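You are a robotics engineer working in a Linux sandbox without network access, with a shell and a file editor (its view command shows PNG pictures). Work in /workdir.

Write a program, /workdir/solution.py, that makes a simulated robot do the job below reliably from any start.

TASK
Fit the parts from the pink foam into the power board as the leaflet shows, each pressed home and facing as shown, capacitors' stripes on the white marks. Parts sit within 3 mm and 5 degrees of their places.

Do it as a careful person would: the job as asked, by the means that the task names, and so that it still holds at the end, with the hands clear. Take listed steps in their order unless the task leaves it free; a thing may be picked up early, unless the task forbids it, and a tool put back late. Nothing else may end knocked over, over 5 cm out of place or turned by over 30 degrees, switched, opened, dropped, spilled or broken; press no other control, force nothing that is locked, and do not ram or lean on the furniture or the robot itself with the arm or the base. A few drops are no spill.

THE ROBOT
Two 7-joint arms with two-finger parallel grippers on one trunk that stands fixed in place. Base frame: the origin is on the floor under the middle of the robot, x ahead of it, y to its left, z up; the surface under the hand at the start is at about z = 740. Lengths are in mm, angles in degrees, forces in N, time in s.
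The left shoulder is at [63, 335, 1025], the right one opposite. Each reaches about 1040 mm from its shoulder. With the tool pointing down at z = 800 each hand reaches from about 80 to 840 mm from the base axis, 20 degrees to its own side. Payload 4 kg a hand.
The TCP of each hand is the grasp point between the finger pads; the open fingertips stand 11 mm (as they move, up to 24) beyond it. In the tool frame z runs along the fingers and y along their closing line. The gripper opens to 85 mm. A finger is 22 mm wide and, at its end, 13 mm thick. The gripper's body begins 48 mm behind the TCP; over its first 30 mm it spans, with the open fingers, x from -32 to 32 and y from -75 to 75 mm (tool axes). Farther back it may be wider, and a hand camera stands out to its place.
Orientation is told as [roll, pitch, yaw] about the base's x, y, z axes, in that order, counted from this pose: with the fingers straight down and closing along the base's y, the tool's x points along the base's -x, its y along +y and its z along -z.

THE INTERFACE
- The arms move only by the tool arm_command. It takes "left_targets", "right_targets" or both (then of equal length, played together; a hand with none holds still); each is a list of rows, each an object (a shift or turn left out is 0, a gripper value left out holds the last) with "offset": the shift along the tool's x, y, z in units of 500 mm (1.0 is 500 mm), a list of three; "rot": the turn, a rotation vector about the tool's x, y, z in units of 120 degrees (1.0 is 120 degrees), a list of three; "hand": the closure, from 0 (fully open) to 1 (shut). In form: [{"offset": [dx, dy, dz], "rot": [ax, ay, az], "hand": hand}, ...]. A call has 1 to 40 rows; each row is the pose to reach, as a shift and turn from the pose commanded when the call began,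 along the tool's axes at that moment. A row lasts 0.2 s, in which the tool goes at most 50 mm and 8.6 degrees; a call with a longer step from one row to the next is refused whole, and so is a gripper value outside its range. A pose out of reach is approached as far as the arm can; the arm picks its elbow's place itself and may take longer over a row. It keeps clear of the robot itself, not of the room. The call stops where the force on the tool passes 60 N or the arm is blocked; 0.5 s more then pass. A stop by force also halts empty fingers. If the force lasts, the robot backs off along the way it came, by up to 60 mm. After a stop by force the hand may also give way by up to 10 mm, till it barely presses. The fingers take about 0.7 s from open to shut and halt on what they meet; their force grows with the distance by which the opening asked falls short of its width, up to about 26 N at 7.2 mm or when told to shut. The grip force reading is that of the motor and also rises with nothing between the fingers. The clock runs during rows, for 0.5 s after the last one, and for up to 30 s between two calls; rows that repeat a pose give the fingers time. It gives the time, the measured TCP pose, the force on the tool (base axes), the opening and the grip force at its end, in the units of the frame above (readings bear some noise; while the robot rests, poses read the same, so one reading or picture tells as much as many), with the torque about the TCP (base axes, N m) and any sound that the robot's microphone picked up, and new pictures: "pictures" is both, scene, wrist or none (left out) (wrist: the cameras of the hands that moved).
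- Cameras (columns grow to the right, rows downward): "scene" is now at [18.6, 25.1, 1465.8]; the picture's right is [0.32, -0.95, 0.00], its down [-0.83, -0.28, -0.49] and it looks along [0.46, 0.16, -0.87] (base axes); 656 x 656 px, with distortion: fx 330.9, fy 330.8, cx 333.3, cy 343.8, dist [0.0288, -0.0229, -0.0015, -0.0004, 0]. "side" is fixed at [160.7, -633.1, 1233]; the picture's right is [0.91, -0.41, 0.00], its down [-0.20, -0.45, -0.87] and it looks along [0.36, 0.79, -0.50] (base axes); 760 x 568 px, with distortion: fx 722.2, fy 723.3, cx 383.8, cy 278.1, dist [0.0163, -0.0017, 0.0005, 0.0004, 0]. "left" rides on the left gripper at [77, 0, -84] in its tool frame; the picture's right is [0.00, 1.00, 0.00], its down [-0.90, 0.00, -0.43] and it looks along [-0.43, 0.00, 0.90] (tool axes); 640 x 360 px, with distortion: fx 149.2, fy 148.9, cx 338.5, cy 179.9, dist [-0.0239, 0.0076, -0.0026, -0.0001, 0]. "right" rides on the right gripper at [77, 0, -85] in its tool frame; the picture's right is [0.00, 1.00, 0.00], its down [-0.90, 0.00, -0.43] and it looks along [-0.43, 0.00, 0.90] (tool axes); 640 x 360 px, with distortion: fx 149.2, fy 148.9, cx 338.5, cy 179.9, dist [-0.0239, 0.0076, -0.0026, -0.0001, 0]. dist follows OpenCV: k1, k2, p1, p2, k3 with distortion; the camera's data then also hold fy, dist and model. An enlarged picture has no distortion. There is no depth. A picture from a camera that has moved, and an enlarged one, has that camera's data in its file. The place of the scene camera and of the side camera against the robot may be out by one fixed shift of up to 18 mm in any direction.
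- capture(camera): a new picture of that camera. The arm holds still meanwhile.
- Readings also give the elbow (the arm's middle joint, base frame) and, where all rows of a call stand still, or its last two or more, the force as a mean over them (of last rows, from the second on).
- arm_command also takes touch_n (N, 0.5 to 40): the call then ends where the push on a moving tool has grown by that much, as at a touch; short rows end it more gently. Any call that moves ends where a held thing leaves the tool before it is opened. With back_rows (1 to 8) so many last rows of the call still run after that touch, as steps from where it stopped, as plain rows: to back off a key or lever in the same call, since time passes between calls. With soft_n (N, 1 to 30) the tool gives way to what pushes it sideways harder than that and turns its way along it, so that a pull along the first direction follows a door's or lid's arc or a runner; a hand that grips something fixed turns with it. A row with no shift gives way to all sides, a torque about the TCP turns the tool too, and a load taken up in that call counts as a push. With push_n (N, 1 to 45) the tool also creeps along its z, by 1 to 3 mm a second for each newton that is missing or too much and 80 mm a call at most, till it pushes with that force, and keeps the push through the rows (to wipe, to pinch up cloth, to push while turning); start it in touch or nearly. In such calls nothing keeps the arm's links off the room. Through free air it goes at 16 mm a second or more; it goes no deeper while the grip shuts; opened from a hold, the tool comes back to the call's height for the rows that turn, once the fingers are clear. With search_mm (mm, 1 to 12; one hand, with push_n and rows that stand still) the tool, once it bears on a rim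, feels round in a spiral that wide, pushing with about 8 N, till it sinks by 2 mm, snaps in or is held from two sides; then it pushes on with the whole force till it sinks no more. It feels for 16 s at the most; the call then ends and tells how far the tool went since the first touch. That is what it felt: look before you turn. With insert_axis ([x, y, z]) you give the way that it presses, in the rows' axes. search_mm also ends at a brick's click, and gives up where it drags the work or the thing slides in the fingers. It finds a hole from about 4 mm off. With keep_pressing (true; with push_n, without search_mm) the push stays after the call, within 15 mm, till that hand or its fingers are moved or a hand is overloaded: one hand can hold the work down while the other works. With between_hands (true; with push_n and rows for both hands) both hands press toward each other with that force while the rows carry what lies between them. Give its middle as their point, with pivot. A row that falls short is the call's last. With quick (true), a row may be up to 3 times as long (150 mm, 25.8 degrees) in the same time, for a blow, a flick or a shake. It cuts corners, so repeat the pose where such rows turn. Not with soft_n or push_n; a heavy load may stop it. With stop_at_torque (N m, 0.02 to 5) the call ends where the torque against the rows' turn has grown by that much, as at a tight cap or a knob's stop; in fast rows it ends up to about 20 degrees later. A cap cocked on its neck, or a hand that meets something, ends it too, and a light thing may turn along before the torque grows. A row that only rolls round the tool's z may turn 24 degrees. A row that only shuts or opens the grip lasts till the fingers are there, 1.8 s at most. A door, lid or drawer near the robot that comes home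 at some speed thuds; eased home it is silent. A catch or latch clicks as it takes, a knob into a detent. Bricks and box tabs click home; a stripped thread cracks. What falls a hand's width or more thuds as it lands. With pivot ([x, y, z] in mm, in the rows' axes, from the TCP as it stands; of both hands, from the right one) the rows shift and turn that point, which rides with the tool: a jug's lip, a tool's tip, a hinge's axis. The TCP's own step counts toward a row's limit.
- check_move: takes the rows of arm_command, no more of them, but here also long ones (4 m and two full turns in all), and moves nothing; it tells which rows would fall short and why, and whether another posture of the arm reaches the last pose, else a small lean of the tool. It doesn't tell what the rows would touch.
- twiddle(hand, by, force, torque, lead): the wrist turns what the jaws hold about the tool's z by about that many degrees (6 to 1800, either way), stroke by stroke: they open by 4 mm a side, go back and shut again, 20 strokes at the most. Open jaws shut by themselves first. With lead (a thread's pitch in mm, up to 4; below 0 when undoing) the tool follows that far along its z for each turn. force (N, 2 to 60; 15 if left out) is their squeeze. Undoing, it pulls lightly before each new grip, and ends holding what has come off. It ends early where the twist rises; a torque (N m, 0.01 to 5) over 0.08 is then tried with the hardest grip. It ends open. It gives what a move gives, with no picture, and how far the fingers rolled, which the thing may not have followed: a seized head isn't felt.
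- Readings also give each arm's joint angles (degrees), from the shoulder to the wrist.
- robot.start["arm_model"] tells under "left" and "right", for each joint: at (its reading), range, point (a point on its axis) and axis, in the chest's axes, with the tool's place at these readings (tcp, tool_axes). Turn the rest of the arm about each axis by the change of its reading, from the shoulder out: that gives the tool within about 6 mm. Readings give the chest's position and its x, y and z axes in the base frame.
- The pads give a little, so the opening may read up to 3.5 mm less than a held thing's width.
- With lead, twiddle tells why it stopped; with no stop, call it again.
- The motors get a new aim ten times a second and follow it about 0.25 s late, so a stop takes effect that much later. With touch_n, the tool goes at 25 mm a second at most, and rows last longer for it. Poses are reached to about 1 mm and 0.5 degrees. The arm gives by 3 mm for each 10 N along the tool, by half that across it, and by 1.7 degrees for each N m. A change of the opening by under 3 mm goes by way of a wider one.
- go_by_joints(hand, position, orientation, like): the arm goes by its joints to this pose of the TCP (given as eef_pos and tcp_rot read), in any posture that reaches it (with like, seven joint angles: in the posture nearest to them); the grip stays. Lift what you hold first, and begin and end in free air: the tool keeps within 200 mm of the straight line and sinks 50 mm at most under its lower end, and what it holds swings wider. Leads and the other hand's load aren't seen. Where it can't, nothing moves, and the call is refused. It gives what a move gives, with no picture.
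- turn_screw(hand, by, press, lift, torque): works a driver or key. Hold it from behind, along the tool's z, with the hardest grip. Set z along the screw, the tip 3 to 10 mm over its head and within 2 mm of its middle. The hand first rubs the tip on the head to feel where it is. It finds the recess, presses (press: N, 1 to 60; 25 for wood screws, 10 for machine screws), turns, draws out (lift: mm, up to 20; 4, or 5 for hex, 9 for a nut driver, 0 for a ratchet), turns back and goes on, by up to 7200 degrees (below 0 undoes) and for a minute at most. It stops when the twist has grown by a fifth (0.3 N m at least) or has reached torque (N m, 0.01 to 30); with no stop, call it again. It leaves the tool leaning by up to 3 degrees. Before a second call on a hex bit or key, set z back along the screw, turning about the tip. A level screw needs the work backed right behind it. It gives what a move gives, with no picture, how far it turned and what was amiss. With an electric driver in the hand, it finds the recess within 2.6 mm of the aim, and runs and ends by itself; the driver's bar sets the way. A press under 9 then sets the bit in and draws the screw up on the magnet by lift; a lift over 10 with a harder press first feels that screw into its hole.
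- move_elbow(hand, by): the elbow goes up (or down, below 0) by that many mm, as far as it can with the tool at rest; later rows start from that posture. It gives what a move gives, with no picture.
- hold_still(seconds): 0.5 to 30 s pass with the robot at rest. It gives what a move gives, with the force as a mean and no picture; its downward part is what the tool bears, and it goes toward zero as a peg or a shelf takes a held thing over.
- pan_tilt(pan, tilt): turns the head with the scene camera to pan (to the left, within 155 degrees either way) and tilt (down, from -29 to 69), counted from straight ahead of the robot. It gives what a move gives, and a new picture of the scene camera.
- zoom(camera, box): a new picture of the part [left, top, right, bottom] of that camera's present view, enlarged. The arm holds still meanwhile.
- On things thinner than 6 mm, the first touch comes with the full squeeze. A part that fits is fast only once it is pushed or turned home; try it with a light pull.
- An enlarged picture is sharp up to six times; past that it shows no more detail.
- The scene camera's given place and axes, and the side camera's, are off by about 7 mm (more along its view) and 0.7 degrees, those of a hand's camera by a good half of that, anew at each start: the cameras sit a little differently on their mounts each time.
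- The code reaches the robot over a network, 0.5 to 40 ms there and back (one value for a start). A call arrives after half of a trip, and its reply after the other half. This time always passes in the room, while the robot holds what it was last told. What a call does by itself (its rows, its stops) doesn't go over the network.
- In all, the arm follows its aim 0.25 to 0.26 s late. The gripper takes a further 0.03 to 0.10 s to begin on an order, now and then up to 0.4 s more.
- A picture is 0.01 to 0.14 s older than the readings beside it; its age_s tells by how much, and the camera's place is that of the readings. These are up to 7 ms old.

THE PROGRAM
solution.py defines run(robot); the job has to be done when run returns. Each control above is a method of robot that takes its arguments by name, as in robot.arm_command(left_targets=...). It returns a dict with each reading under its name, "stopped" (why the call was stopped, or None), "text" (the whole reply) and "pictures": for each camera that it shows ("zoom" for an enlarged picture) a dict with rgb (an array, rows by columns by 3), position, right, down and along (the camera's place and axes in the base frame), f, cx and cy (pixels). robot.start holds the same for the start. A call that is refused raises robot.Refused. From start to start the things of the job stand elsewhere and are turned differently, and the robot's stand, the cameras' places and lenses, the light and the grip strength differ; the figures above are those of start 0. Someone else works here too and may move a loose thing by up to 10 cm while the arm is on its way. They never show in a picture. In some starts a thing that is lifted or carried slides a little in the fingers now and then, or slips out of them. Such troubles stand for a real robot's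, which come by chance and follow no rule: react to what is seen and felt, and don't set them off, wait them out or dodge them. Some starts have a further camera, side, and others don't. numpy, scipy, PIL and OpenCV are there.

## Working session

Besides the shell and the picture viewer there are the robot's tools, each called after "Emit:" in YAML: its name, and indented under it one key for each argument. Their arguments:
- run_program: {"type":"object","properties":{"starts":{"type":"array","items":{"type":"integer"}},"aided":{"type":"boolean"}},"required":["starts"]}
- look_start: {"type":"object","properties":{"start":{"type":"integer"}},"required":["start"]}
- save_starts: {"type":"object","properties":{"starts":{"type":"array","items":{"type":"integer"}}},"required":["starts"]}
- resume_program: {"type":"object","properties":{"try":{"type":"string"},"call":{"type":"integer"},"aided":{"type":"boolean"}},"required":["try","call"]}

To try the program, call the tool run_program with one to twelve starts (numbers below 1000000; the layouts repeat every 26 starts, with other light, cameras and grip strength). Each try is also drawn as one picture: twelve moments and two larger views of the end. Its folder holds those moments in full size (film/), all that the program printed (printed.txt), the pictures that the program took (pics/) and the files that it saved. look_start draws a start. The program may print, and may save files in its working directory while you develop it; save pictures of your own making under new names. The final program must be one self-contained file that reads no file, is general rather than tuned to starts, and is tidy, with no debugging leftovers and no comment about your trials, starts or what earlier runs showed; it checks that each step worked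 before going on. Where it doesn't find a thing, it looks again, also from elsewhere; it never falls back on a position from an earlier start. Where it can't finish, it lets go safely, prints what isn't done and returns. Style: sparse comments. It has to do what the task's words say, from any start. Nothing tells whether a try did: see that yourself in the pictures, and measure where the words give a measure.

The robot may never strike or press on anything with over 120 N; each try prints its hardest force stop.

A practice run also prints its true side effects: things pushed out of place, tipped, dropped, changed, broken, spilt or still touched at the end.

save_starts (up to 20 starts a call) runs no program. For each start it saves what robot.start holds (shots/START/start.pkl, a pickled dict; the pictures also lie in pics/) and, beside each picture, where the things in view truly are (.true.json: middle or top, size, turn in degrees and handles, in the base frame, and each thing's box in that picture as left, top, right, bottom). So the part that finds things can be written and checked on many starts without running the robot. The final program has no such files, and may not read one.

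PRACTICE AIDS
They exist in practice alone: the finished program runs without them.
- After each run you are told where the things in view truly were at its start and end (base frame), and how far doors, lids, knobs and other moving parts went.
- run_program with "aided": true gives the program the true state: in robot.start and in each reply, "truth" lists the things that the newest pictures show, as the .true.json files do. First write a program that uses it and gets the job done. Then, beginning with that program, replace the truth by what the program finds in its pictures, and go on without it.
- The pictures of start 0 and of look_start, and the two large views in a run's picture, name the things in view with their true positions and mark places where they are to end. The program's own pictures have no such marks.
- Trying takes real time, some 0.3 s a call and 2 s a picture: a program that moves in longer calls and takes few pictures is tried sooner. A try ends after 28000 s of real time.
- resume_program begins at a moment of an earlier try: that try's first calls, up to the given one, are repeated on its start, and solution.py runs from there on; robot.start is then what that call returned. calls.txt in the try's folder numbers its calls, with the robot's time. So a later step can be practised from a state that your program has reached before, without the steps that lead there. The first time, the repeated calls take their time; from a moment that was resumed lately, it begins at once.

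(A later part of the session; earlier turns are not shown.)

```bash
cd /workdir; cat src/c_world.py src/e_grasp.py
```

```text
# ---------------------------------------------------------------- the bench

TABLE, FOAM_RISE, BOARD_RISE, PLATE_RISE, TALLEST = 740, 13, 30, 8, 150
BOARD_SIZE, PLATE_SIZE = (250, 180), (274, 204)
LEAFLET_WIDTH, LEAFLET_LEAN = 420, 30
SLOTS = [(KINDS[key], np.array([x, y, 0.0])) for step in STEPS for key, x, y in step]
ORDER = [step.tolist() for step in np.split(np.arange(len(SLOTS)), np.cumsum([len(step) for step in STEPS[:-1]]))]


class Part:
    def __init__(self, kind, pose, score=1.0):
        self.kind, self.pose, self.score, self.failed = kind, pose, score, []

    @property
    def middle(self):
        return self.pose(self.kind.middle)

    @property
    def hull(self):
        return self.kind.hull.placed(self.pose)

    def overlaps(self, other):
        if np.linalg.norm(self.middle - other.middle) > self.kind.radius + other.kind.radius:
            return False
        shares = [np.mean(a.hull.distance(b.pose(b.kind.skin[::7])) < -1) for a, b in ((self, other), (other, self))]
        return max(shares) > 0.12


def disc(radius):
    return cv2.getStructuringElement(cv2.MORPH_ELLIPSE, (2 * radius + 1,) * 2)


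def find_face(views, ground, z):
    """Pose and size of the largest level face of a colour, or None."""
    grid = Grid((500, 0), 650, 2)
    votes, seen = (sum(view.flatten(mask(view.rgb).astype(np.float32), grid, z) for view in views)
                   for mask in (ground, lambda rgb: rgb[..., 0] >= 0))
    mask = cv2.morphologyEx((votes > 0.5 * seen + 1e-3).astype(np.uint8), cv2.MORPH_CLOSE, np.ones((3, 3)))
    outlines = cv2.findContours(cv2.morphologyEx(mask, cv2.MORPH_OPEN, np.ones((5, 5))), cv2.RETR_EXTERNAL,
                                cv2.CHAIN_APPROX_NONE)[0]
    outline = max(outlines, key=cv2.contourArea, default=None)
    if outline is None or cv2.contourArea(outline) * grid.step ** 2 < 25000:
        return None
    edge, tries = grid.at(outline[:, 0, 1], outline[:, 0, 0]), []
    for yaw in cv2.minAreaRect(outline)[2] + np.arange(-4, 4, 0.25):
        depths = edge @ turn(Z, yaw)[:2, :2] @ np.c_[np.eye(2), -np.eye(2)]
        sides = np.array([np.median(depth[depth > depth.max() - 14]) for depth in depths.T])
        tries.append((np.abs(depths - sides).min(1).clip(max=3).sum(), yaw, sides))
    _, yaw, sides = min(tries, key=lambda result: result[0])
    return Pose(z * Z, turn(Z, yaw)).along((*(sides[:2] - sides[2:]) / 2, 0)), sides[:2] + sides[2:] + grid.step


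def register(moving, fixed):
    """The level pose that lays one set of points best on another."""
    a, b = (points[:, 0] + 1j * points[:, 1] for points in (moving, fixed))
    spin = np.vdot(a - a.mean(), b - b.mean())
    R = turn(Z, np.degrees(np.angle(spin)))
    return Pose(fixed.mean(0) - R @ moving.mean(0), R)


class Bench:
    """Where everything is."""

    def __init__(self):
        self.table, self.grid = TABLE, Grid((480, 0), (420, 720), 2)
        self.tall = np.zeros(self.grid.shape, np.float32)
        self.floor, self.bare = self.tall + TABLE, self.tall == 0
        self.foam = self.foam_size = self.board = None
        self.loose, self.fitted, self.phantoms = [], {}, []

    def set_board(self, board):
        self.board = board
        self.fixtures = [block(*self.foam_size + 6, (-FOAM_RISE, 0), 'ground').placed(self.foam),
                         block(*BOARD_SIZE, (-3, 0), 'ground').placed(board),
                         block(*PLATE_SIZE, (-BOARD_RISE, PLATE_RISE - BOARD_RISE), 'ground').placed(board)]
        self.faces = [block(*self.foam_size, (-0.1, 0), 'ground').placed(self.foam), self.fixtures[1]]
        self.floor = np.full(self.grid.shape, self.table, np.float32)
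        for solid in self.fixtures[::-1]:
            corners = ((solid.corners[:, :2] - self.grid.low) / self.grid.step * 16).astype(np.int32)
            cv2.fillConvexPoly(self.floor, cv2.convexHull(corners), solid.corners[:, 2].max(), shift=4)
        for index, part in self.fitted.items():
            part.pose = self.slot(index)

    @property
    def parts(self):
        return self.loose + list(self.fitted.values())

    def slot(self, index):
        return self.board.along(SLOTS[index][1])

    def empty_holes(self):
        return np.vstack([place + np.pad(kind.pins, ((0, 0), (0, 1)))
                          for index, (kind, place) in enumerate(SLOTS) if index not in self.fitted])

    def relief(self, without=None, unknown=True):
        """The height of everything but one part, for each cell."""
        heights = np.maximum(self.floor, self.table + unknown * self.tall)
        for part in self.parts:
            if part is not without:
                points = part.pose(part.kind.skin)
                np.maximum.at(heights, self.grid.cells(points), points[:, 2])
        return heights

    def skyline(self):
        """The height that a travelling hand keeps above."""
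        return cv2.dilate(np.maximum(self.relief() + 8, self.table + 45), disc(5))

    def headroom(self, points, heights):
        return (points[:, 2] - heights[self.grid.cells(points)]).min()

    def obstacles(self, part):
        """Points on all that is around a part."""
        heights, points = self.relief(part), self.grid.points()
        near = np.linalg.norm(points - part.middle * [1, 1, 0], axis=-1) < 130
        drops = heights - cv2.erode(heights, np.ones((3, 3)))
        walls = [points[near & (drops > 3)] + (heights - share * drops)[near & (drops > 3)][:, None] * Z
                 for share in (0.25, 0.5, 0.75)]
        return np.vstack([points[near] + heights[near][:, None] * Z] + walls)

    def free_spots(self, shoulder):
        """A few places with room, best on the foam and in reach of both arms, with their costs."""
        points, spots = self.grid.points(self.floor), []
        edge = (self.foam_size / 2 - np.abs(self.foam.inv()(points)[..., :2])).min(-1)
        free = self.bare & (self.relief() <= np.where(edge > 0, self.floor, self.table + 1))
        room = cv2.distanceTransform(free.astype(np.uint8), cv2.DIST_L2, 3) * self.grid.step
        own, other = (np.linalg.norm((points - shoulder * (1, side, 1))[..., :2], axis=-1) for side in (1, -1))
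        costs = 0.3 * np.maximum(np.maximum(own, other), 600) + 3 * np.abs(own - own.clip(300, 640)) + 20 * (edge < 0)
        costs -= 2 * np.minimum(room, 55) + edge / 10
        for _ in range(4):
            cell = np.unravel_index(costs.argmin(), costs.shape)
            spots.append((costs[cell], points[cell]))
            costs[np.linalg.norm(points - points[cell], axis=-1) < 45] = 1e6
        return spots

    def place_board(self, views, doubt):
        """Finds the board by the holes that are still empty. Its turn is known to within doubt."""
        empty = self.empty_holes()
        dots = np.vstack([view.on_level(find_dots(view, self.board.p, printed_board), self.board.p[2])
                          for view in views])
        distinct = dots[np.unique(np.rint(dots / 3), axis=0, return_index=True)[1]]
        tries = [(yaw, *best_shift(Pose(self.board.p, turn(Z, yaw))(empty)[:, :2], distinct[:, :2], 30, 2.5))
                 for yaw in heading(self.board.R[:, 0]) + np.arange(-doubt, doubt, 1.5)]
        yaw, shift, _ = max(tries, key=lambda result: result[2])
        pose = Pose(self.board.p + [*shift, 0], turn(Z, yaw))
        for tolerance in (2.5, 1.5, 1):
            gaps, nearest = cKDTree(pose(empty)).query(dots)
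            good = gaps < tolerance
            if len(set(nearest[good])) < 0.6 * len(empty):
                raise Trouble('the holes of the board were not recognised')
            pose = register(empty[nearest[good]], dots[good])
        self.set_board(pose)

    def sights(self, kind, views, spot, slack=6, without=None, most=4):
        views = sorted((view for view in views if view.shows(spot, 4)), key=lambda view: -view.scale(spot))
        near = [part.hull for part in self.parts if part is not without and np.linalg.norm(part.middle - spot) < 70]
        return [Sight(view, kind, spot, slack, near + self.faces) for view in views[:most]]

    def search(self, kind, sights, spot):
        return search(kind, sights, spot, lambda points: self.floor[self.grid.cells(points)])[0]

    def plugged(self, part):
        """Whether a part's pins may stick in the foam."""
        return part.pose.R[2, 2] > 0.75 and (np.abs(self.foam.inv()(part.pose.p)) < (*self.foam_size / 2 + 3, 4)).all()

    def unsunk(self, kind, pose):
        """A pose raised by the little that it reaches into the ground."""
        points = pose(kind.skin[kind.skin[:, 2] > 0])
        return pose.moved(np.clip(self.floor[self.grid.cells(points)].min() - points[:, 2].min(), 0, 2) * Z)

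    def rests(self, part):
        """From 1 down: how well a part lies on the ground."""
        points = part.pose(part.kind.skin)
        gaps = points[:, 2] - self.floor[self.grid.cells(points)]
        sunk = -np.percentile(gaps[part.kind.skin[:, 2] > 0], 3)
        return 0.4 + 0.6 * np.exp(-(max(gaps.min() - 2, sunk - 2, 0) / 4) ** 2)


class Survey:
    """Finds the loose parts, and whatever else stands about, in views of the whole bench."""

    def __init__(self, bench, views):
        self.bench, self.views, self.grid = bench, views, bench.grid
        self.grounds = self.ground_pixels()
        self.background = surroundings(np.vstack([view.rgb[mask][::50] for view, mask in zip(views, self.grounds)]))

    def ground_pixels(self):
        """For each view, the pixels that show the bare table, foam or board."""
        bench, angles = self.bench, np.linspace(0, 2 * np.pi, 200)
        ring = bench.foam(np.c_[np.cos(angles), np.sin(angles), -np.ones(200)] * [*bench.foam_size / 2 + 60, FOAM_RISE])
        samples = [view.rgb[tuple(view.project(ring[view.shows(ring)]).astype(int).T[::-1])] for view in self.views]
        usual, masks = np.log(np.median(np.vstack(samples), 0) + 8).astype(np.float32), []
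        for view in self.views:
            red, green, blue = cv2.split(np.log(blur(view.rgb, 1) + np.float32(8)) - usual)
            table = (np.abs(red - green) < 0.13) & (np.abs(blue - green) < 0.13) & (green > -0.9)
            foam, board = (view.silhouette([face]) for face in bench.faces)
            ground = table | foam & pinkish(view.rgb) | board & orange(view.rgb)
            masks.append(ground & ~view.silhouette(view.covers, 12))
        return masks

    def carve(self, rises):
        """Bounds the height of unknown things: the way to any bit of ground that is seen is free."""
        known = self.bench.fixtures + [part.hull for part in self.bench.parts]
        masks = [cv2.erode((ground | view.silhouette(known, 5)).astype(np.uint8), disc(2))
                 for view, ground in zip(self.views, self.grounds)]
        lowest = np.full(self.grid.shape, TALLEST, np.float32)
        for rise in rises[::-1]:
            for view, mask in zip(self.views, masks):
                lowest[view.flatten(mask, self.grid, self.bench.table + rise) > 0] = rise
        return lowest

    def map_obstacles(self):
        lowest = self.carve(range(0, TALLEST, 10))
        bare = cv2.morphologyEx((lowest == 0).astype(np.uint8), cv2.MORPH_OPEN, disc(3)) > 0
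        ahead = np.indices(self.grid.shape)[1] - np.percentile(bare.argmax(1)[bare.any(1)], 30)
        tall = cv2.dilate(np.where((cv2.medianBlur(lowest, 5) > 30) & (ahead > 6), lowest, 0), disc(2))
        self.bench.tall, self.bench.bare = self.with_leaflet(tall), bare

    def with_leaflet(self, tall):
        """The leaflet leans back from the straightest stretch of what stands behind the foam."""
        cells, depths, lines = self.grid.points() - self.bench.foam.p, np.arange(100, 450, 2), []
        front = cells[np.arange(len(tall)), ((tall > 0) & (cells[..., 0] > 0)).argmax(1)]
        for yaw in np.arange(-30, 30, 0.5):
            near = (np.abs(front @ turn(Z, yaw)[:, 0] - depths[:, None]) < 3).astype(np.float32)
            shares = cv2.blur(near, (LEAFLET_WIDTH // self.grid.step, 1), borderType=cv2.BORDER_CONSTANT)
            depth, row = np.unravel_index(shares.argmax(), shares.shape)
            lines.append((shares.max(), yaw, depths[depth], front[row] @ turn(Z, yaw)[:, 1]))
        share, yaw, depth, middle = max(lines)
        behind, aside, _ = np.moveaxis(cells @ turn(Z, yaw) - (depth, middle, 0), -1, 0)
        ramp = np.clip(behind / np.tan(np.radians(LEAFLET_LEAN)), 0, 2 * TALLEST)
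        return np.where((share > 0.6) & (np.abs(aside) < LEAFLET_WIDTH / 2 + 18) & (behind > -20), ramp, tall)

    def openness(self, lowest, kind):
        """For each cell, how likely a place it is for a part: ringed by ground, and with nothing over it."""
        reach = int(kind.radius / self.grid.step)
        ring = (disc(reach + 5) - np.pad(disc(reach), 5)).astype(np.float32)
        share = cv2.filter2D((lowest < 10).astype(np.float32), -1, ring / ring.sum())
        off = self.grid.points() - self.bench.foam.p
        covered = cv2.dilate(cv2.medianBlur(lowest, 3), disc(4)) == TALLEST
        covered &= (off[..., 0] > 0) | (np.abs(off[..., 1]) > 260)
        on_board = cv2.dilate((self.bench.floor > self.bench.table + 20).astype(np.uint8), disc(6)) > 0
        return (0.3 + 0.7 * share) ** 2 * np.where(covered, 0.4, np.where(on_board, 0.6, 1))

    def unexplained(self, view):
        """The pixels that show no hand, no known part, no bare board and no dark rim of the foam or the board."""
        bench = self.bench
        rims = view.silhouette(bench.fixtures[::2], 2) & ~view.silhouette(bench.faces) & (view.rgb[..., 1] < 70)
        rims |= view.silhouette(bench.faces[1:], 3) & orange(view.rgb)
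        return ~(rims | view.silhouette(view.covers + [part.hull for part in bench.parts], 3))

    def blots(self, kind, clear, openness):
        """The places where the views agree on a blot of a kind's colours and size, and their strengths."""
        grid, levels = Grid(self.bench.foam.p + 60 * Y, (330, 520), 3), self.bench.table + np.array([7, 16, 26, 38])
        table = [likeness(np.s_[:], paints, self.background).clip(0, 1) for paints in (kind.paints[:1], kind.paints)]
        table, total = np.pad(np.array([*table, np.ones_like(table[0])], np.float32).T, ((0, 1), (0, 0))), 0
        for view, mask in zip(self.views, clear):
            image = cv2.resize(np.take(table, np.where(mask, view.bins, len(table) - 1)[::2, ::2], 0), view.size)
            total = total + np.array([view.flatten(image, grid, z) for z in levels])
        cells, wide, strengths = self.grid.cells(grid.points()), 0.3 * kind.radius / grid.step, []
        for share, z in zip(total[..., :2] / (total[..., 2:] + 0.3), levels):
            contrast = (blur(share, wide) - blur(share, 3 * wide)).clip(0)
            strengths.append(np.sqrt(contrast.prod(-1)) * openness[cells] * (z > self.bench.floor[cells] - 2))
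        best, level = np.max(strengths, 0), np.argmax(strengths, 0)
        rows, columns = np.nonzero((best == cv2.dilate(best, disc(int(wide + 2)))) & (best > 0.02))
        order = np.argsort(-best[rows, columns])
        return zip(np.c_[grid.at(rows, columns), levels[level[rows, columns]]][order], best[rows, columns][order])

    def find_parts(self):
        """Fits models at the likeliest places, then at the places that these leave unexplained."""
        bench, tries, tried = self.bench, [], 2 * self.bench.phantoms
        wanted = [kind for k, (kind, _) in enumerate(SLOTS) if k not in bench.fitted]
        for part in bench.loose:
            sights = bench.sights(part.kind, self.views, part.middle, without=part)
            if sights:
                pose, score = refine(part.kind, sights, part.pose, (1, 1, 1, 3, 3, 3), bands=(2.0, 1.4))
                tries += [part] if score > 0.15 else []
                part.score = score
        bench.loose = list(tries)
        for least in (0.15, 0.1, 0.1, 0.06, 0.03):
            lowest, clear = self.carve([3, 30, 45, 60, 90]), [self.unexplained(view) for view in self.views]
            for kind in dict.fromkeys(wanted):
                missing = wanted.count(kind) - sum(part.kind is kind and part.score > 2 * least for part in bench.loose)
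                if not missing and (least < 0.1 or all(p.score > 0.3 for p in bench.loose if p.kind is kind)):
                    continue
                openness = self.openness(lowest, kind)
                spots = [spot for spot, strength in self.blots(kind, clear, openness)
                         if (missing or strength > 0.15) and
                         sum(other is kind and np.linalg.norm(spot - place) < 8 for other, place in tried) < 2]
                for spot in spots[:missing + 1]:
                    tried.append((kind, spot))
                    sights = bench.sights(kind, self.views, spot, 10)
                    if sights:
                        part = Part(kind, *refine(kind, sights, bench.search(kind, sights, spot), bands=(2.0, 1.4)))
                        part.score *= openness[self.grid.cells(part.middle)] * bench.rests(part)
                        tries.append(part)
            bench.loose, left = [], list(wanted)
            for part in sorted(tries, key=lambda part: -part.score * part.kind.radius ** 0.5):
                if part.score > least and part.kind in left and not any(map(part.overlaps, bench.parts)):
                    left.remove(part.kind)
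                    bench.loose.append(part)


# ---------------------------------------------------------------- grasps

PAD, HOVER, STROKE = 11, 45, 20


def lip(kind):
    """How much of a part's top the giving hand leaves to the taking one."""
    return np.clip(0.4 * kind.height, 5.5, 9) + 1.5


def contact(points, tip):
    """How pads that end at z = tip meet points in the tool's frame: the middle, the width and how poor it is."""
    under = points[(np.abs(points[:, 0]) < PAD - 1) & (points[:, 2] < tip - 1)]
    if len(under) < 12:
        return 0, 0, np.inf
    ends = under[:, 1].min(), under[:, 1].max()
    patches = [under[np.abs(under[:, 1] - y) < 0.5][:, ::2] for y in ends]
    first, last = np.max([p.min(0) for p in patches], 0), np.min([p.max(0) for p in patches], 0)
    bite, length, centre = tip - first[1], last[0] - first[0], points[:, 0].mean()
    lever = max(first[0] - centre, centre - last[0], 0)
    poor = max(9 - bite, 0) / 5 + max(10 - length, 0) / 8 + lever / 10
    return np.mean(ends), np.ptp(ends), poor if bite > 3 and (last > first - 0.8).all() else np.inf


def seated(kind, hold, opening):
    """The pose that a part takes in the tool's frame when the pads squeeze it."""
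    axes = np.vstack([hold.R.T, -hold.R.T])
    across = axes[axes[:, 1].argmax()]
    if kind.rolls and abs(hold.R[1, 2]) < 0.7:
        across = Y - hold.R[1, 2] * hold.R[:, 2]
    hold = hold.turned(align(across, Y), hold(kind.middle))
    return hold.moved(-contact(hold(kind.skin), fingertip(opening))[0] * Y)


def resting(kind, hold):
    """The side on which a held part can lie with the least lean of the tool, as a direction in the tool's frame."""
    top = hold.R[:, 2]
    sides = [sign * axis for axis in hold.R.T[:2] for sign in (1, -1)]
    if kind.rolls:
        sides = [Z - top[2] * top] if abs(top[2]) < 0.99 else [X, -X]
    if len(kind.pins) > 2:
        sides.append(-top)
    return unit(max(sides, key=lambda side: unit(side)[2] - 2 * abs(unit(side)[1]) - 0.01 * side[0]))


class Grasp:
    """A way to take a part. Its role is to 'fit' it, to 'give' it to the other hand or to 'move' it."""

    def __init__(self, arm, role, part, pose, width, opening, cost):
        self.arm, self.role, self.part, self.hold = arm, role, part, pose.inv() @ part.pose
        self.width, self.opening, self.cost = width, opening, cost

    @property
    def pose(self):
        return self.part.pose @ self.hold.inv()

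    @property
    def hover(self):
        return self.pose.along(-HOVER * Z)


def orientations(part):
    """The turns of the tool in which the pads meet a part squarely, from above."""
    x, y, top = part.pose.R.T
    closings = [x, y]
    if part.kind.rolls:
        level = unit(np.cross(top, Z)) if abs(top[2]) < 0.99 else x
        closings = [turn(top, a) @ level for a in (range(0, 180, 20) if abs(top[2]) > 0.8 else (0,))]
    for closing, start in [(closing, top) for closing in closings] + [(top, x)]:
        if abs(closing[2]) < 0.65:
            for pitch, side in itertools.product(range(0, 360, 15), (1, -1)):
                along = turn(closing, pitch) @ start
                if angle(along, -Z) < 50:
                    yield np.c_[np.cross(side * closing, along), side * closing, along]


def roles(part, R):
    """What a grasp with this turn of the tool is good for, and at what cost."""
    hold = Pose(R=R.T @ part.pose.R)
    top, lean = hold.R[:, 2], angle(R[:, 2], -Z) / 25
    off_top, endwise = angle(top, -Z), abs(top[1]) > 0.9
    if not endwise and off_top < 31:
        yield 'fit', lean + off_top / 30
    if not endwise and off_top > 89 and top[0] < 0.01:
        yield 'give', lean + (off_top - 90) / 60
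    yield 'move', 3 + lean + 2 * endwise + max(angle(resting(part.kind, hold), Z) - 45, 0) / 8


def place_fingers(part, R, role, obstacles):
    """The best place of the pads for a turn of the tool: its cost, pose, width and opening."""
    kind, frame = part.kind, Pose(part.middle, R)
    endwise = abs(R[:, 1] @ part.pose.R[:, 2]) > 0.9
    own = frame.inv()(part.pose(kind.skin[endwise | (kind.skin[:, 2] > 0)]))
    deepest = own[:, 2].min() + (min(14, kind.height - 6) if role == 'fit' else 22)
    span = own[own[:, 2] < deepest + 2, 1]
    frame, own = frame.along((span.max() + span.min()) / 2 * Y), own - (span.max() + span.min()) / 2 * Y
    others = frame.inv()(obstacles)
    others = others[(np.abs(others[:, :2]) < 139).all(1)]
    depths = np.full((280, 280), 1e3)
    np.minimum.at(depths, tuple((others[:, :2] + 140.5).astype(int).T), others[:, 2])

    slides = np.arange(int(own[:, 0].min()) - 6, own[:, 0].max() + 7, 1).astype(int)
    tips = np.full(len(slides), min(deepest, own[:, 2].max() + 3))
    if role == 'give':
        top = R.T @ part.pose.R[:, 2]
        spare = kind.height - lip(kind) - kind.middle[2] - top[0] * slides - PAD * abs(top[0])
        tips = np.minimum(tips, spare / max(top[2], 1e-3))

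    best = (np.inf,)
    for play, doubt in ((5, 0), (3, 0.7), (1.5, 2)):
        if best[0] <= doubt:
            break
        width, limits = np.ptp(span), tips
        for index, (xs, ys, zs) in enumerate(hand_boxes(width + 2 * play, width)[:11]):
            side, below = (play / 2, 1.5) if index < 4 else (play + 1, 4)
            left, right = (np.array([xs, ys]) + [-side, side] + 140.5).astype(int).T
            profile = depths[:, left[1]:right[1] + 1].min(1)
            lows = np.array([profile[left[0] + slide:right[0] + slide + 1].min() for slide in slides])
            limits = np.minimum(limits, lows - zs[1] - below + fingertip(width))
        for slide, tip in zip(slides, limits):
            _, held, poor = contact(own - slide * X, tip)
            cost = doubt + poor + abs(slide) / 50
            if cost < best[0] and held > width - (1 if endwise else 7):
                best = cost, frame.along((slide, 0, tip - fingertip(held))), held, width + 2 * play
    return best


def drags(bench, part):
    """Strokes that draw a part into the open with the shut fingertips on its back: their costs and first poses."""
    relief, own, points = bench.relief(part), part.pose(part.kind.skin), hand_points(0, step=3)
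    free = bench.bare & (relief < own[:, 2].min() + 5)
    room = cv2.distanceTransform(free.astype(np.uint8), cv2.DIST_L2, 3) * bench.grid.step
    relief = cv2.dilate(relief, disc(1))
    for yaw, ahead in itertools.product(range(0, 360, 15), range(0, 17, 2)):
        frame = upright(part.middle, yaw).along(ahead * Y)
        local, way = frame.inv()(own), frame.R[:, 1]
        back = local[(np.abs(local[:, :2]) < (PAD - 1, 6)).all(1), 2].min(initial=99)
        start = frame.along((back - fingertip(0)) * Z)
        if min(bench.headroom(start(points) + gone * way, relief) for gone in np.linspace(0, STROKE, 4)) > 2:
            gaps = [np.percentile(room[bench.grid.cells(own + share * STROKE * way)], 5) for share in (0.3, 0.6, 1)]
            slope = back - local[:, 2].min()
            yield ahead + 3 * slope + 3 * way @ unit(part.middle - bench.foam.p) - np.minimum(gaps, 20).sum(), start


def taking(kind, pose, across, side):
    """The pose and width with which a hand takes a part by its top, with its x along a given line."""
    x = side * unit(across)
    z = unit(x * (x @ pose.R[:, 2]) - pose.R[:, 2])
    frame = Pose(pose(kind.middle * [1, 0, 0] + (kind.height - lip(kind) + 1.5) * Z), np.c_[x, np.cross(z, x), z])
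    frame = frame.along(frame.inv()(pose(kind.middle)) * X)
    middle, width, _ = contact(frame.inv()(pose(kind.skin)), 0)
    return frame.along((0, middle, -fingertip(width))), width
```

```bash
cd /workdir; cat src/a_geom.py src/b_z_models.py; cat dev/x1.py
```

```text
"""Fits the parts of the power board in the leaflet's order.

Lying parts are picked from above by the right hand and handed to the left one, which takes them by
their top, sets their pins in the holes and presses them home. All poses come from the hand cameras,
by fitting small solid models to the pictures. Lengths are in mm, angles in degrees.
"""
import itertools
from functools import cached_property

import cv2
import numpy as np
from scipy import ndimage
from scipy.optimize import least_squares
from scipy.spatial import ConvexHull, cKDTree
from scipy.spatial.distance import cdist
from scipy.spatial.transform import Rotation

cv2.setNumThreads(1)

X, Y, Z = np.eye(3)
TOOL_DOWN = np.diag([-1.0, 1.0, -1.0])


class Trouble(Exception):
    """A step did not work."""


class Lost(Trouble):
    """A thing is not where it was thought to be."""


def unit(v):
    v = np.asarray(v, float)
    return v / np.maximum(np.linalg.norm(v, axis=-1, keepdims=True), 1e-9)


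def turn(axis, degrees):
    x, y, z = axis
    k = np.array([[0, -z, y], [z, 0, -x], [-y, x, 0]])
    a = np.radians(degrees)
    return np.eye(3) + np.sin(a) * k + (1 - np.cos(a)) * k @ k


def rotvec(R):
    return Rotation.from_matrix(R).as_rotvec(degrees=True)


def from_rotvec(w):
    return Rotation.from_rotvec(w, degrees=True).as_matrix()


def angle(a, b):
    return np.degrees(np.arccos(np.clip(unit(a) @ unit(b), -1, 1)))


def heading(v):
    return np.degrees(np.arctan2(v[1], v[0]))


def wrap(degrees):
    return (degrees + 180) % 360 - 180


def align(a, b):
    """The least rotation that takes direction a to b."""
    axis = np.cross(a, b)
    if np.linalg.norm(axis) < 1e-8:
        axis = np.cross(a, X if abs(unit(a)[0]) < 0.9 else Y)
    return turn(unit(axis), angle(a, b))


class Pose:
    def __init__(self, p=(0, 0, 0), R=np.eye(3)):
        self.p, self.R = np.array(p, float), np.array(R, float)

    def __matmul__(self, other):
        return Pose(self.p + self.R @ other.p, self.R @ other.R)

    def __call__(self, points):
        return np.asarray(points, float) @ self.R.T + self.p

    def inv(self):
        return Pose(-self.R.T @ self.p, self.R.T)

    def moved(self, d):
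        return Pose(self.p + d, self.R)

    def along(self, d):
        return Pose(self.p + self.R @ np.asarray(d, float), self.R)

    def turned(self, R, about):
        return Pose(about + R @ (self.p - about), R @ self.R)

    def gap(self, other):
        return np.linalg.norm(self.p - other.p), np.linalg.norm(rotvec(self.R.T @ other.R))


def upright(p, yaw, pitch=0.0):
    """A tool pose that points down, pitched about its closing line."""
    return Pose(p, turn(Z, yaw) @ turn(Y, pitch) @ TOOL_DOWN)


# ---------------------------------------------------------------- models

PIN = 6.0

# Each paint: its colour in good light, its darkest shade and its gloss.
PAINTS = {
    'white': ((245, 238, 222), 0.35, 8), 'beige': ((222, 200, 146), 0.33, 12), 'yellow': ((205, 176, 38), 0.55, 26),
    'red': ((175, 51, 42), 0.52, 27), 'cyan': ((45, 141, 169), 0.42, 28), 'blue': ((40, 64, 140), 0.45, 21),
    'green': ((42, 92, 54), 0.42, 15), 'lime': ((58, 156, 80), 0.45, 16), 'black': ((55, 50, 48), 0.28, 12),
    'copper': ((186, 79, 26), 0.18, 5), 'brown': ((66, 42, 35), 0.42, 14), 'metal': ((214, 211, 204), 0.22, 30),
}


class Solid:
    """A convex body of one paint."""

    def __init__(self, corners, paint=None, planes=None):
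        self.corners, self.paint = np.asarray(corners, float), paint
        self.planes = np.unique(ConvexHull(corners).equations.round(5), axis=0) if planes is None else planes

    def placed(self, pose):
        normals = self.planes[:, :3] @ pose.R.T
        return Solid(pose(self.corners), self.paint, np.c_[normals, self.planes[:, 3] - normals @ pose.p])

    def distance(self, points):
        """At most the distance of the points from the body; below 0 inside."""
        return (points @ self.planes[:, :3].T + self.planes[:, 3]).max(-1)


def block(xs, ys, zs, paint=None, bevel=0.0):
    spans = np.array([(-s / 2, s / 2) if np.isscalar(s) else s for s in (xs, ys, zs)], float)
    signs = np.array(list(itertools.product((-1, 1), repeat=3)))
    halves = np.abs(spans[:, 1] - spans[:, 0]) / 2 - bevel * (1 - np.eye(3))
    return Solid(spans.mean(1) + (signs[:, None] * halves).reshape(-1, 3), paint)


def lathe(profile, paint, pose=Pose(), angles=np.arange(0, 360, 15)):
    a = np.radians(angles)
    return Solid(pose(np.vstack([np.c_[r * np.cos(a), r * np.sin(a), 0 * a + z] for r, z in profile])), paint)


def plain_box(width, depth, height, paint, bevel):
    return [block(width, depth, (0, height), paint, bevel)]


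def printed_box(width, depth, height, paint, ink):
    lines = [block(width * share, (y - depth / 20, y + depth / 20), (height - 0.5, height + 0.1), ink)
             for share, y in ((0.7, -0.22 * depth), (0.42, 0), (0.7, 0.22 * depth))]
    return plain_box(width, depth, height, paint, 0.9) + lines


def socket(width, paint):
    walls = [block(width, (s * 4.2, s * 5), (2, 13), paint) for s in (-1, 1)]
    ends = [block((s * (width / 2 - 0.8), s * width / 2), 10, (2, 13), paint) for s in (-1, 1)]
    return [block(width, 10, (0, 2), paint), block(width - 1.6, 8.4, (2, 8), 'black')] + walls + ends


def can(width, height, paint):
    r = width / 2
    stripe = [(r + 0.1, 0.12 * height), (r + 0.1, height - 0.8), (r - 0.7, height + 0.1), (0.78 * r, height + 0.1)]
    return [lathe([(r - 0.6, 0), (r, 0.8), (r, height - 0.9), (r - 0.8, height)], paint),
            lathe([(0.76 * r, height - 1), (0.76 * r, height + 0.15)], 'metal'),
            lathe(stripe, 'white', angles=np.linspace(151, 209, 5))]


def choke():
    coil = lathe([(8.6, -9.5), (8.6, 9.5)], 'copper', Pose((0, 0, 12.6), turn(Y, 90)), np.arange(0, 360, 20))
    ends = [block((s * 9, s * 13), 18, (3, 23.5), 'black') for s in (-1, 1)]
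    return ends + [block(26, 18, (0, 4.3), 'black'), block(26, 6.8, (21, 25), 'black'),
                   block(1.4, 17.8, (3, 21.7), 'black'), coil]


def transformer(width, depth, height, paint):
    return [block(0.645 * width, 0.91 * depth, (2, height), paint, 1.6 + width / 36),
            block(0.74 * width, depth, (0, 3.6 + width / 36), 'black'),
            block(width - 0.4, 0.5 * depth, (0, 0.885 * height), 'black', 0.7),
            block(width, 0.26 * depth, (0.13 * height, 0.885 * height + 0.3), paint),
            block(0.44 * width, (-0.38 * depth, -0.165 * depth), (height - 1, height + 0.15), 'white')]


def heat_sink():
    fins = [block((x - 0.55, x + 0.55), (1, 9.3), (0, 33), 'metal') for x in np.linspace(-19.3, 19.3, 7)]
    screw = lathe([(2.3, 5.5), (2.3, 7.2)], 'metal', Pose((0, 0, 17.6), turn(X, 90)), np.arange(0, 360, 45))
    return [block(39.7, (-1, 1.6), (0, 33), 'metal'), block(15, (-6, -1), (2, 22.5), 'black'), screw] + fins


def skin(solids, step):
    """Points spread over the outside of some solids."""
    points = []
    for solid in solids:
        low, high = solid.corners.min(0), solid.corners.max(0)
        ticks = [np.linspace(a, b, int((b - a) / step) + 2) for a, b in zip(low, high)]
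        lattice = np.stack(np.meshgrid(*ticks), -1).reshape(-1, 3)
        out = lattice @ solid.planes[:, :3].T + solid.planes[:, 3]
        lattice -= out.max(1, keepdims=True) * solid.planes[out.argmax(1), :3]
        points.append(lattice[(np.abs(out.max(1)) < 0.5 * step) & (solid.distance(lattice) < 0.3)])
    points = np.vstack(points)
    return points[np.min([solid.distance(points) for solid in solids], 0) > -0.2]


class Kind:
    """A sort of part. Its frame is that of the board, with the origin under its body when it is home."""

    def __init__(self, name, body, pins, faces=False, rolls=False):
        self.name, self.faces, self.rolls = name, faces, rolls
        self.pins = np.array([(-pins / 2, 0), (pins / 2, 0)] if np.isscalar(pins) else pins, float)
        legs = [lathe([(0.15, -PIN), (0.65, 1.3 - PIN), (0.65, 0.5)], 'metal', Pose((*pin, 0)), np.arange(0, 360, 60))
                for pin in self.pins]
        self.solids, self.marks = body + legs, [solid for solid in body if np.ptp(solid.corners[:, 2]) < 0.7]
        corners = np.vstack([solid.corners for solid in body])
        self.low, self.high = corners.min(0), corners.max(0)
        self.height = round(self.high[2])
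        self.hull = Solid(np.vstack([solid.corners for solid in self.solids]))
        self.middle = (self.low + self.high) / 2
        self.radius = np.linalg.norm(self.hull.corners - self.middle, axis=1).max()
        self.paints = list(dict.fromkeys(solid.paint for solid in self.solids))
        self.skin = skin(self.solids, 1.4)
        self.stencils = None


KINDS = {
    'AC': Kind('mains connector', socket(14, 'white'), 8),
    'DC': Kind('output connector', socket(22, 'beige'), 16),
    'C4': Kind('film capacitor', printed_box(24, 9, 17, 'red', 'white'), 20),
    'CX': Kind('mains capacitor', printed_box(22, 11, 18, 'yellow', 'yellow'), 15),
    'BD': Kind('rectifier', printed_box(26, 6, 20, 'black', 'white'), 18),
    'RY': Kind('relay', printed_box(20, 15, 20, 'cyan', 'white'), 12),
    'C2': Kind('green capacitor', can(16, 25, 'green'), 7.5, faces=True, rolls=True),
    'C3': Kind('blue capacitor', can(13, 21, 'blue'), 5, faces=True, rolls=True),
    'LF': Kind('line choke', choke(), 18),
    'T1': Kind('main transformer', transformer(44, 48, 32, 'yellow'), [(-12, -20), (12, -20), (0, 20)], faces=True),
    'T2': Kind('standby transformer', transformer(23, 22, 20, 'lime'), 13, faces=True),
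    'HS': Kind('heat sink', heat_sink(), 30, faces=True),
    'C1': Kind('bulk capacitor', can(29.7, 40, 'brown'), 10, faces=True, rolls=True),
}

# The places on the board, in the order of the leaflet's steps.
STEPS = [
    [('AC', -103, -62), ('DC', 104, 20)],
    [('C4', -50, -20), ('CX', -64, -62), ('CX', -98, 20)],
    [('BD', -50, 62), ('RY', -18, -62)],
    [('C3', 68, -62), ('C3', 102, -62), ('C2', 66, -20), ('C2', 102, -20), ('C2', 66, 20)],
    [('LF', -98, -20), ('LF', -98, 62)],
    [('T2', 28, -62), ('T1', 12, 0)],
    [('HS', 5, 62), ('HS', 75, 62)],
    [('C1', -48, 20)],
]


def fingertip(opening):
    """How far the fingers reach beyond the TCP."""
    return np.sqrt(57.5 ** 2 - (opening / 2 - 5.5) ** 2) - 33


def hand_boxes(opening, width=None):
    """The spans in x, y and z of the pieces of a hand, while it closes from the opening to the width."""
    width = opening if width is None else width
    inner, outer, tip = width / 2, opening / 2, fingertip(width)
    finger = [(11, inner, outer + 7.5, tip - 38, tip), (8, outer + 7, outer + 13.5, tip - 40, tip - 5),
              (14, inner + 2, outer + 18, tip - 50, tip - 36), (20, 0, outer + 35, -80, tip - 45)]
    boxes = [((-x, x), sorted((s * a, s * b)), (back, front)) for x, a, b, back, front in finger for s in (-1, 1)]
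    boxes += [((-38, 38), (-42, 42), (-140, -48)), ((30, 98), (-14, 14), (-130, -72)),
              ((-58, -30), (-25, 25), (-120, -75)), ((-45, 82), (-48, 48), (-170, -138)),
              ((-50, 50), (-50, 50), (-330, -170))]
    return np.array(boxes, float)


def hand_solids(opening):
    """What a hand hides from a camera."""
    boxes = hand_boxes(opening)[:9]
    boxes[6, 1, 1], boxes[7, 1, 0], boxes[8, 0] = -opening / 2 - 2, opening / 2 + 2, (-32, 32)
    return [block(*box) for box in boxes]


def hand_points(opening, boxes=np.s_[:], step=9):
    points = []
    for box in hand_boxes(opening)[boxes]:
        ticks = [np.linspace(a, b, int((b - a) / (step if box[2, 1] > -100 else 3 * step)) + 2) for a, b in box]
        lattice = np.stack(np.meshgrid(*ticks), -1).reshape(-1, 3)
        points.append(lattice[(lattice[..., None] == box).any((1, 2))])
    return np.vstack(points)
from harness import *
import harness
def helper(job,part,L,R,force=6):
    b=job.bench; job.grip(R,0); b.loose.remove(part); pts=hand_points(0); opts=[]; relief=b.relief()
    for a,r in itertools.product(range(0,360,15),range(30,120,5)):
        place=part.middle*[1,1,0]+b.foam.p*Z+r*turn(Z,a)@X
        if (np.abs(b.foam.inv()(place)[:2])>b.foam_size/2-14).any(): continue
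        for tilt,yaw,side in itertools.product((30,45),(0,90,-90),(0,45,-45)):
            Rm=turn(Z,a+side)@turn(Y,tilt)@upright(place,yaw).R; goal=Pose(place,Rm).along(-fingertip(0)*Z)
            if not R.reaches(goal): continue
            goal=goal.moved((b.foam.p[2]-goal(pts)[:,2].min())*Z)
            B=hand_boxes(L.width); gap=min(np.maximum(B[...,0]-s,s-B[...,1]).max(-1).min() for rise in(-15,0,45) for s in [L.aim.inv()(goal(pts)+rise*Z)[:,None]])
            if gap>8 and b.headroom(goal(pts),relief)>-.5: opts.append((r,goal))
        if len(opts)>400: break
    goal=job.first_reached(R,opts); print(len(opts),goal.p,goal.R[:,2],b.foam.inv()(goal((0,0,24))),b.foam.inv()(part.middle),flush=True)
    job.travel(R,goal.moved(45*Z)); job.line(R,goal.moved(6*Z)); job.creep(R,goal.moved(-6*Z),5)
    job.line(R,R.aim.moved(-force*Z),step=3,touch_n=40)
def probe(job,L,R,part,tag):
    r=job.play(L,[L.aim]*3,touch_n=40); job.robot.capture(camera='scene')
    T=[(t['name'][:4],np.array(t.get('centre',t.get('middle')))) for t in job.robot.truth]
    T=[t for t in T if t[0]=='rect' or np.linalg.norm((t[1]-part.middle)[:2])<12]
    print(tag,L.pose.p,'F',np.array(r[L.side+'_mean force']),'R %.0f'%r[R.side+'_ft_force'][2],'w',L.width,*[x for t in T for x in t],flush=True)
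def pull(job,L,R,force,n,wiggle=None,rows=10):
    z0=L.pose.p[2]; t0=job.robot.clock; out=[]
    for k in range(n):
        a=L.aim
        pre=[a.turned(turn(a.R@wiggle[0],s*wiggle[1]),a(L.tip)) for s in(1,-1,1,-1,0)] if wiggle else []
        r=job.play(L,pre+[a]*(rows-len(pre)),touch_n=40); F=-r[L.side+'_mean force'][2]
        out.append('%.0fs %.1fmm %.1fN'%(job.robot.clock-t0,L.pose.p[2]-z0,F))
        if L.pose.p[2]-z0>9: break
        job.play(L,[a.moved(np.clip((force-F)*0.4,-1,2.5)*Z)],touch_n=40)
    print(force,wiggle,' | '.join(out),'R %.0f'%r[R.side+'_ft_force'][2],flush=True)
```

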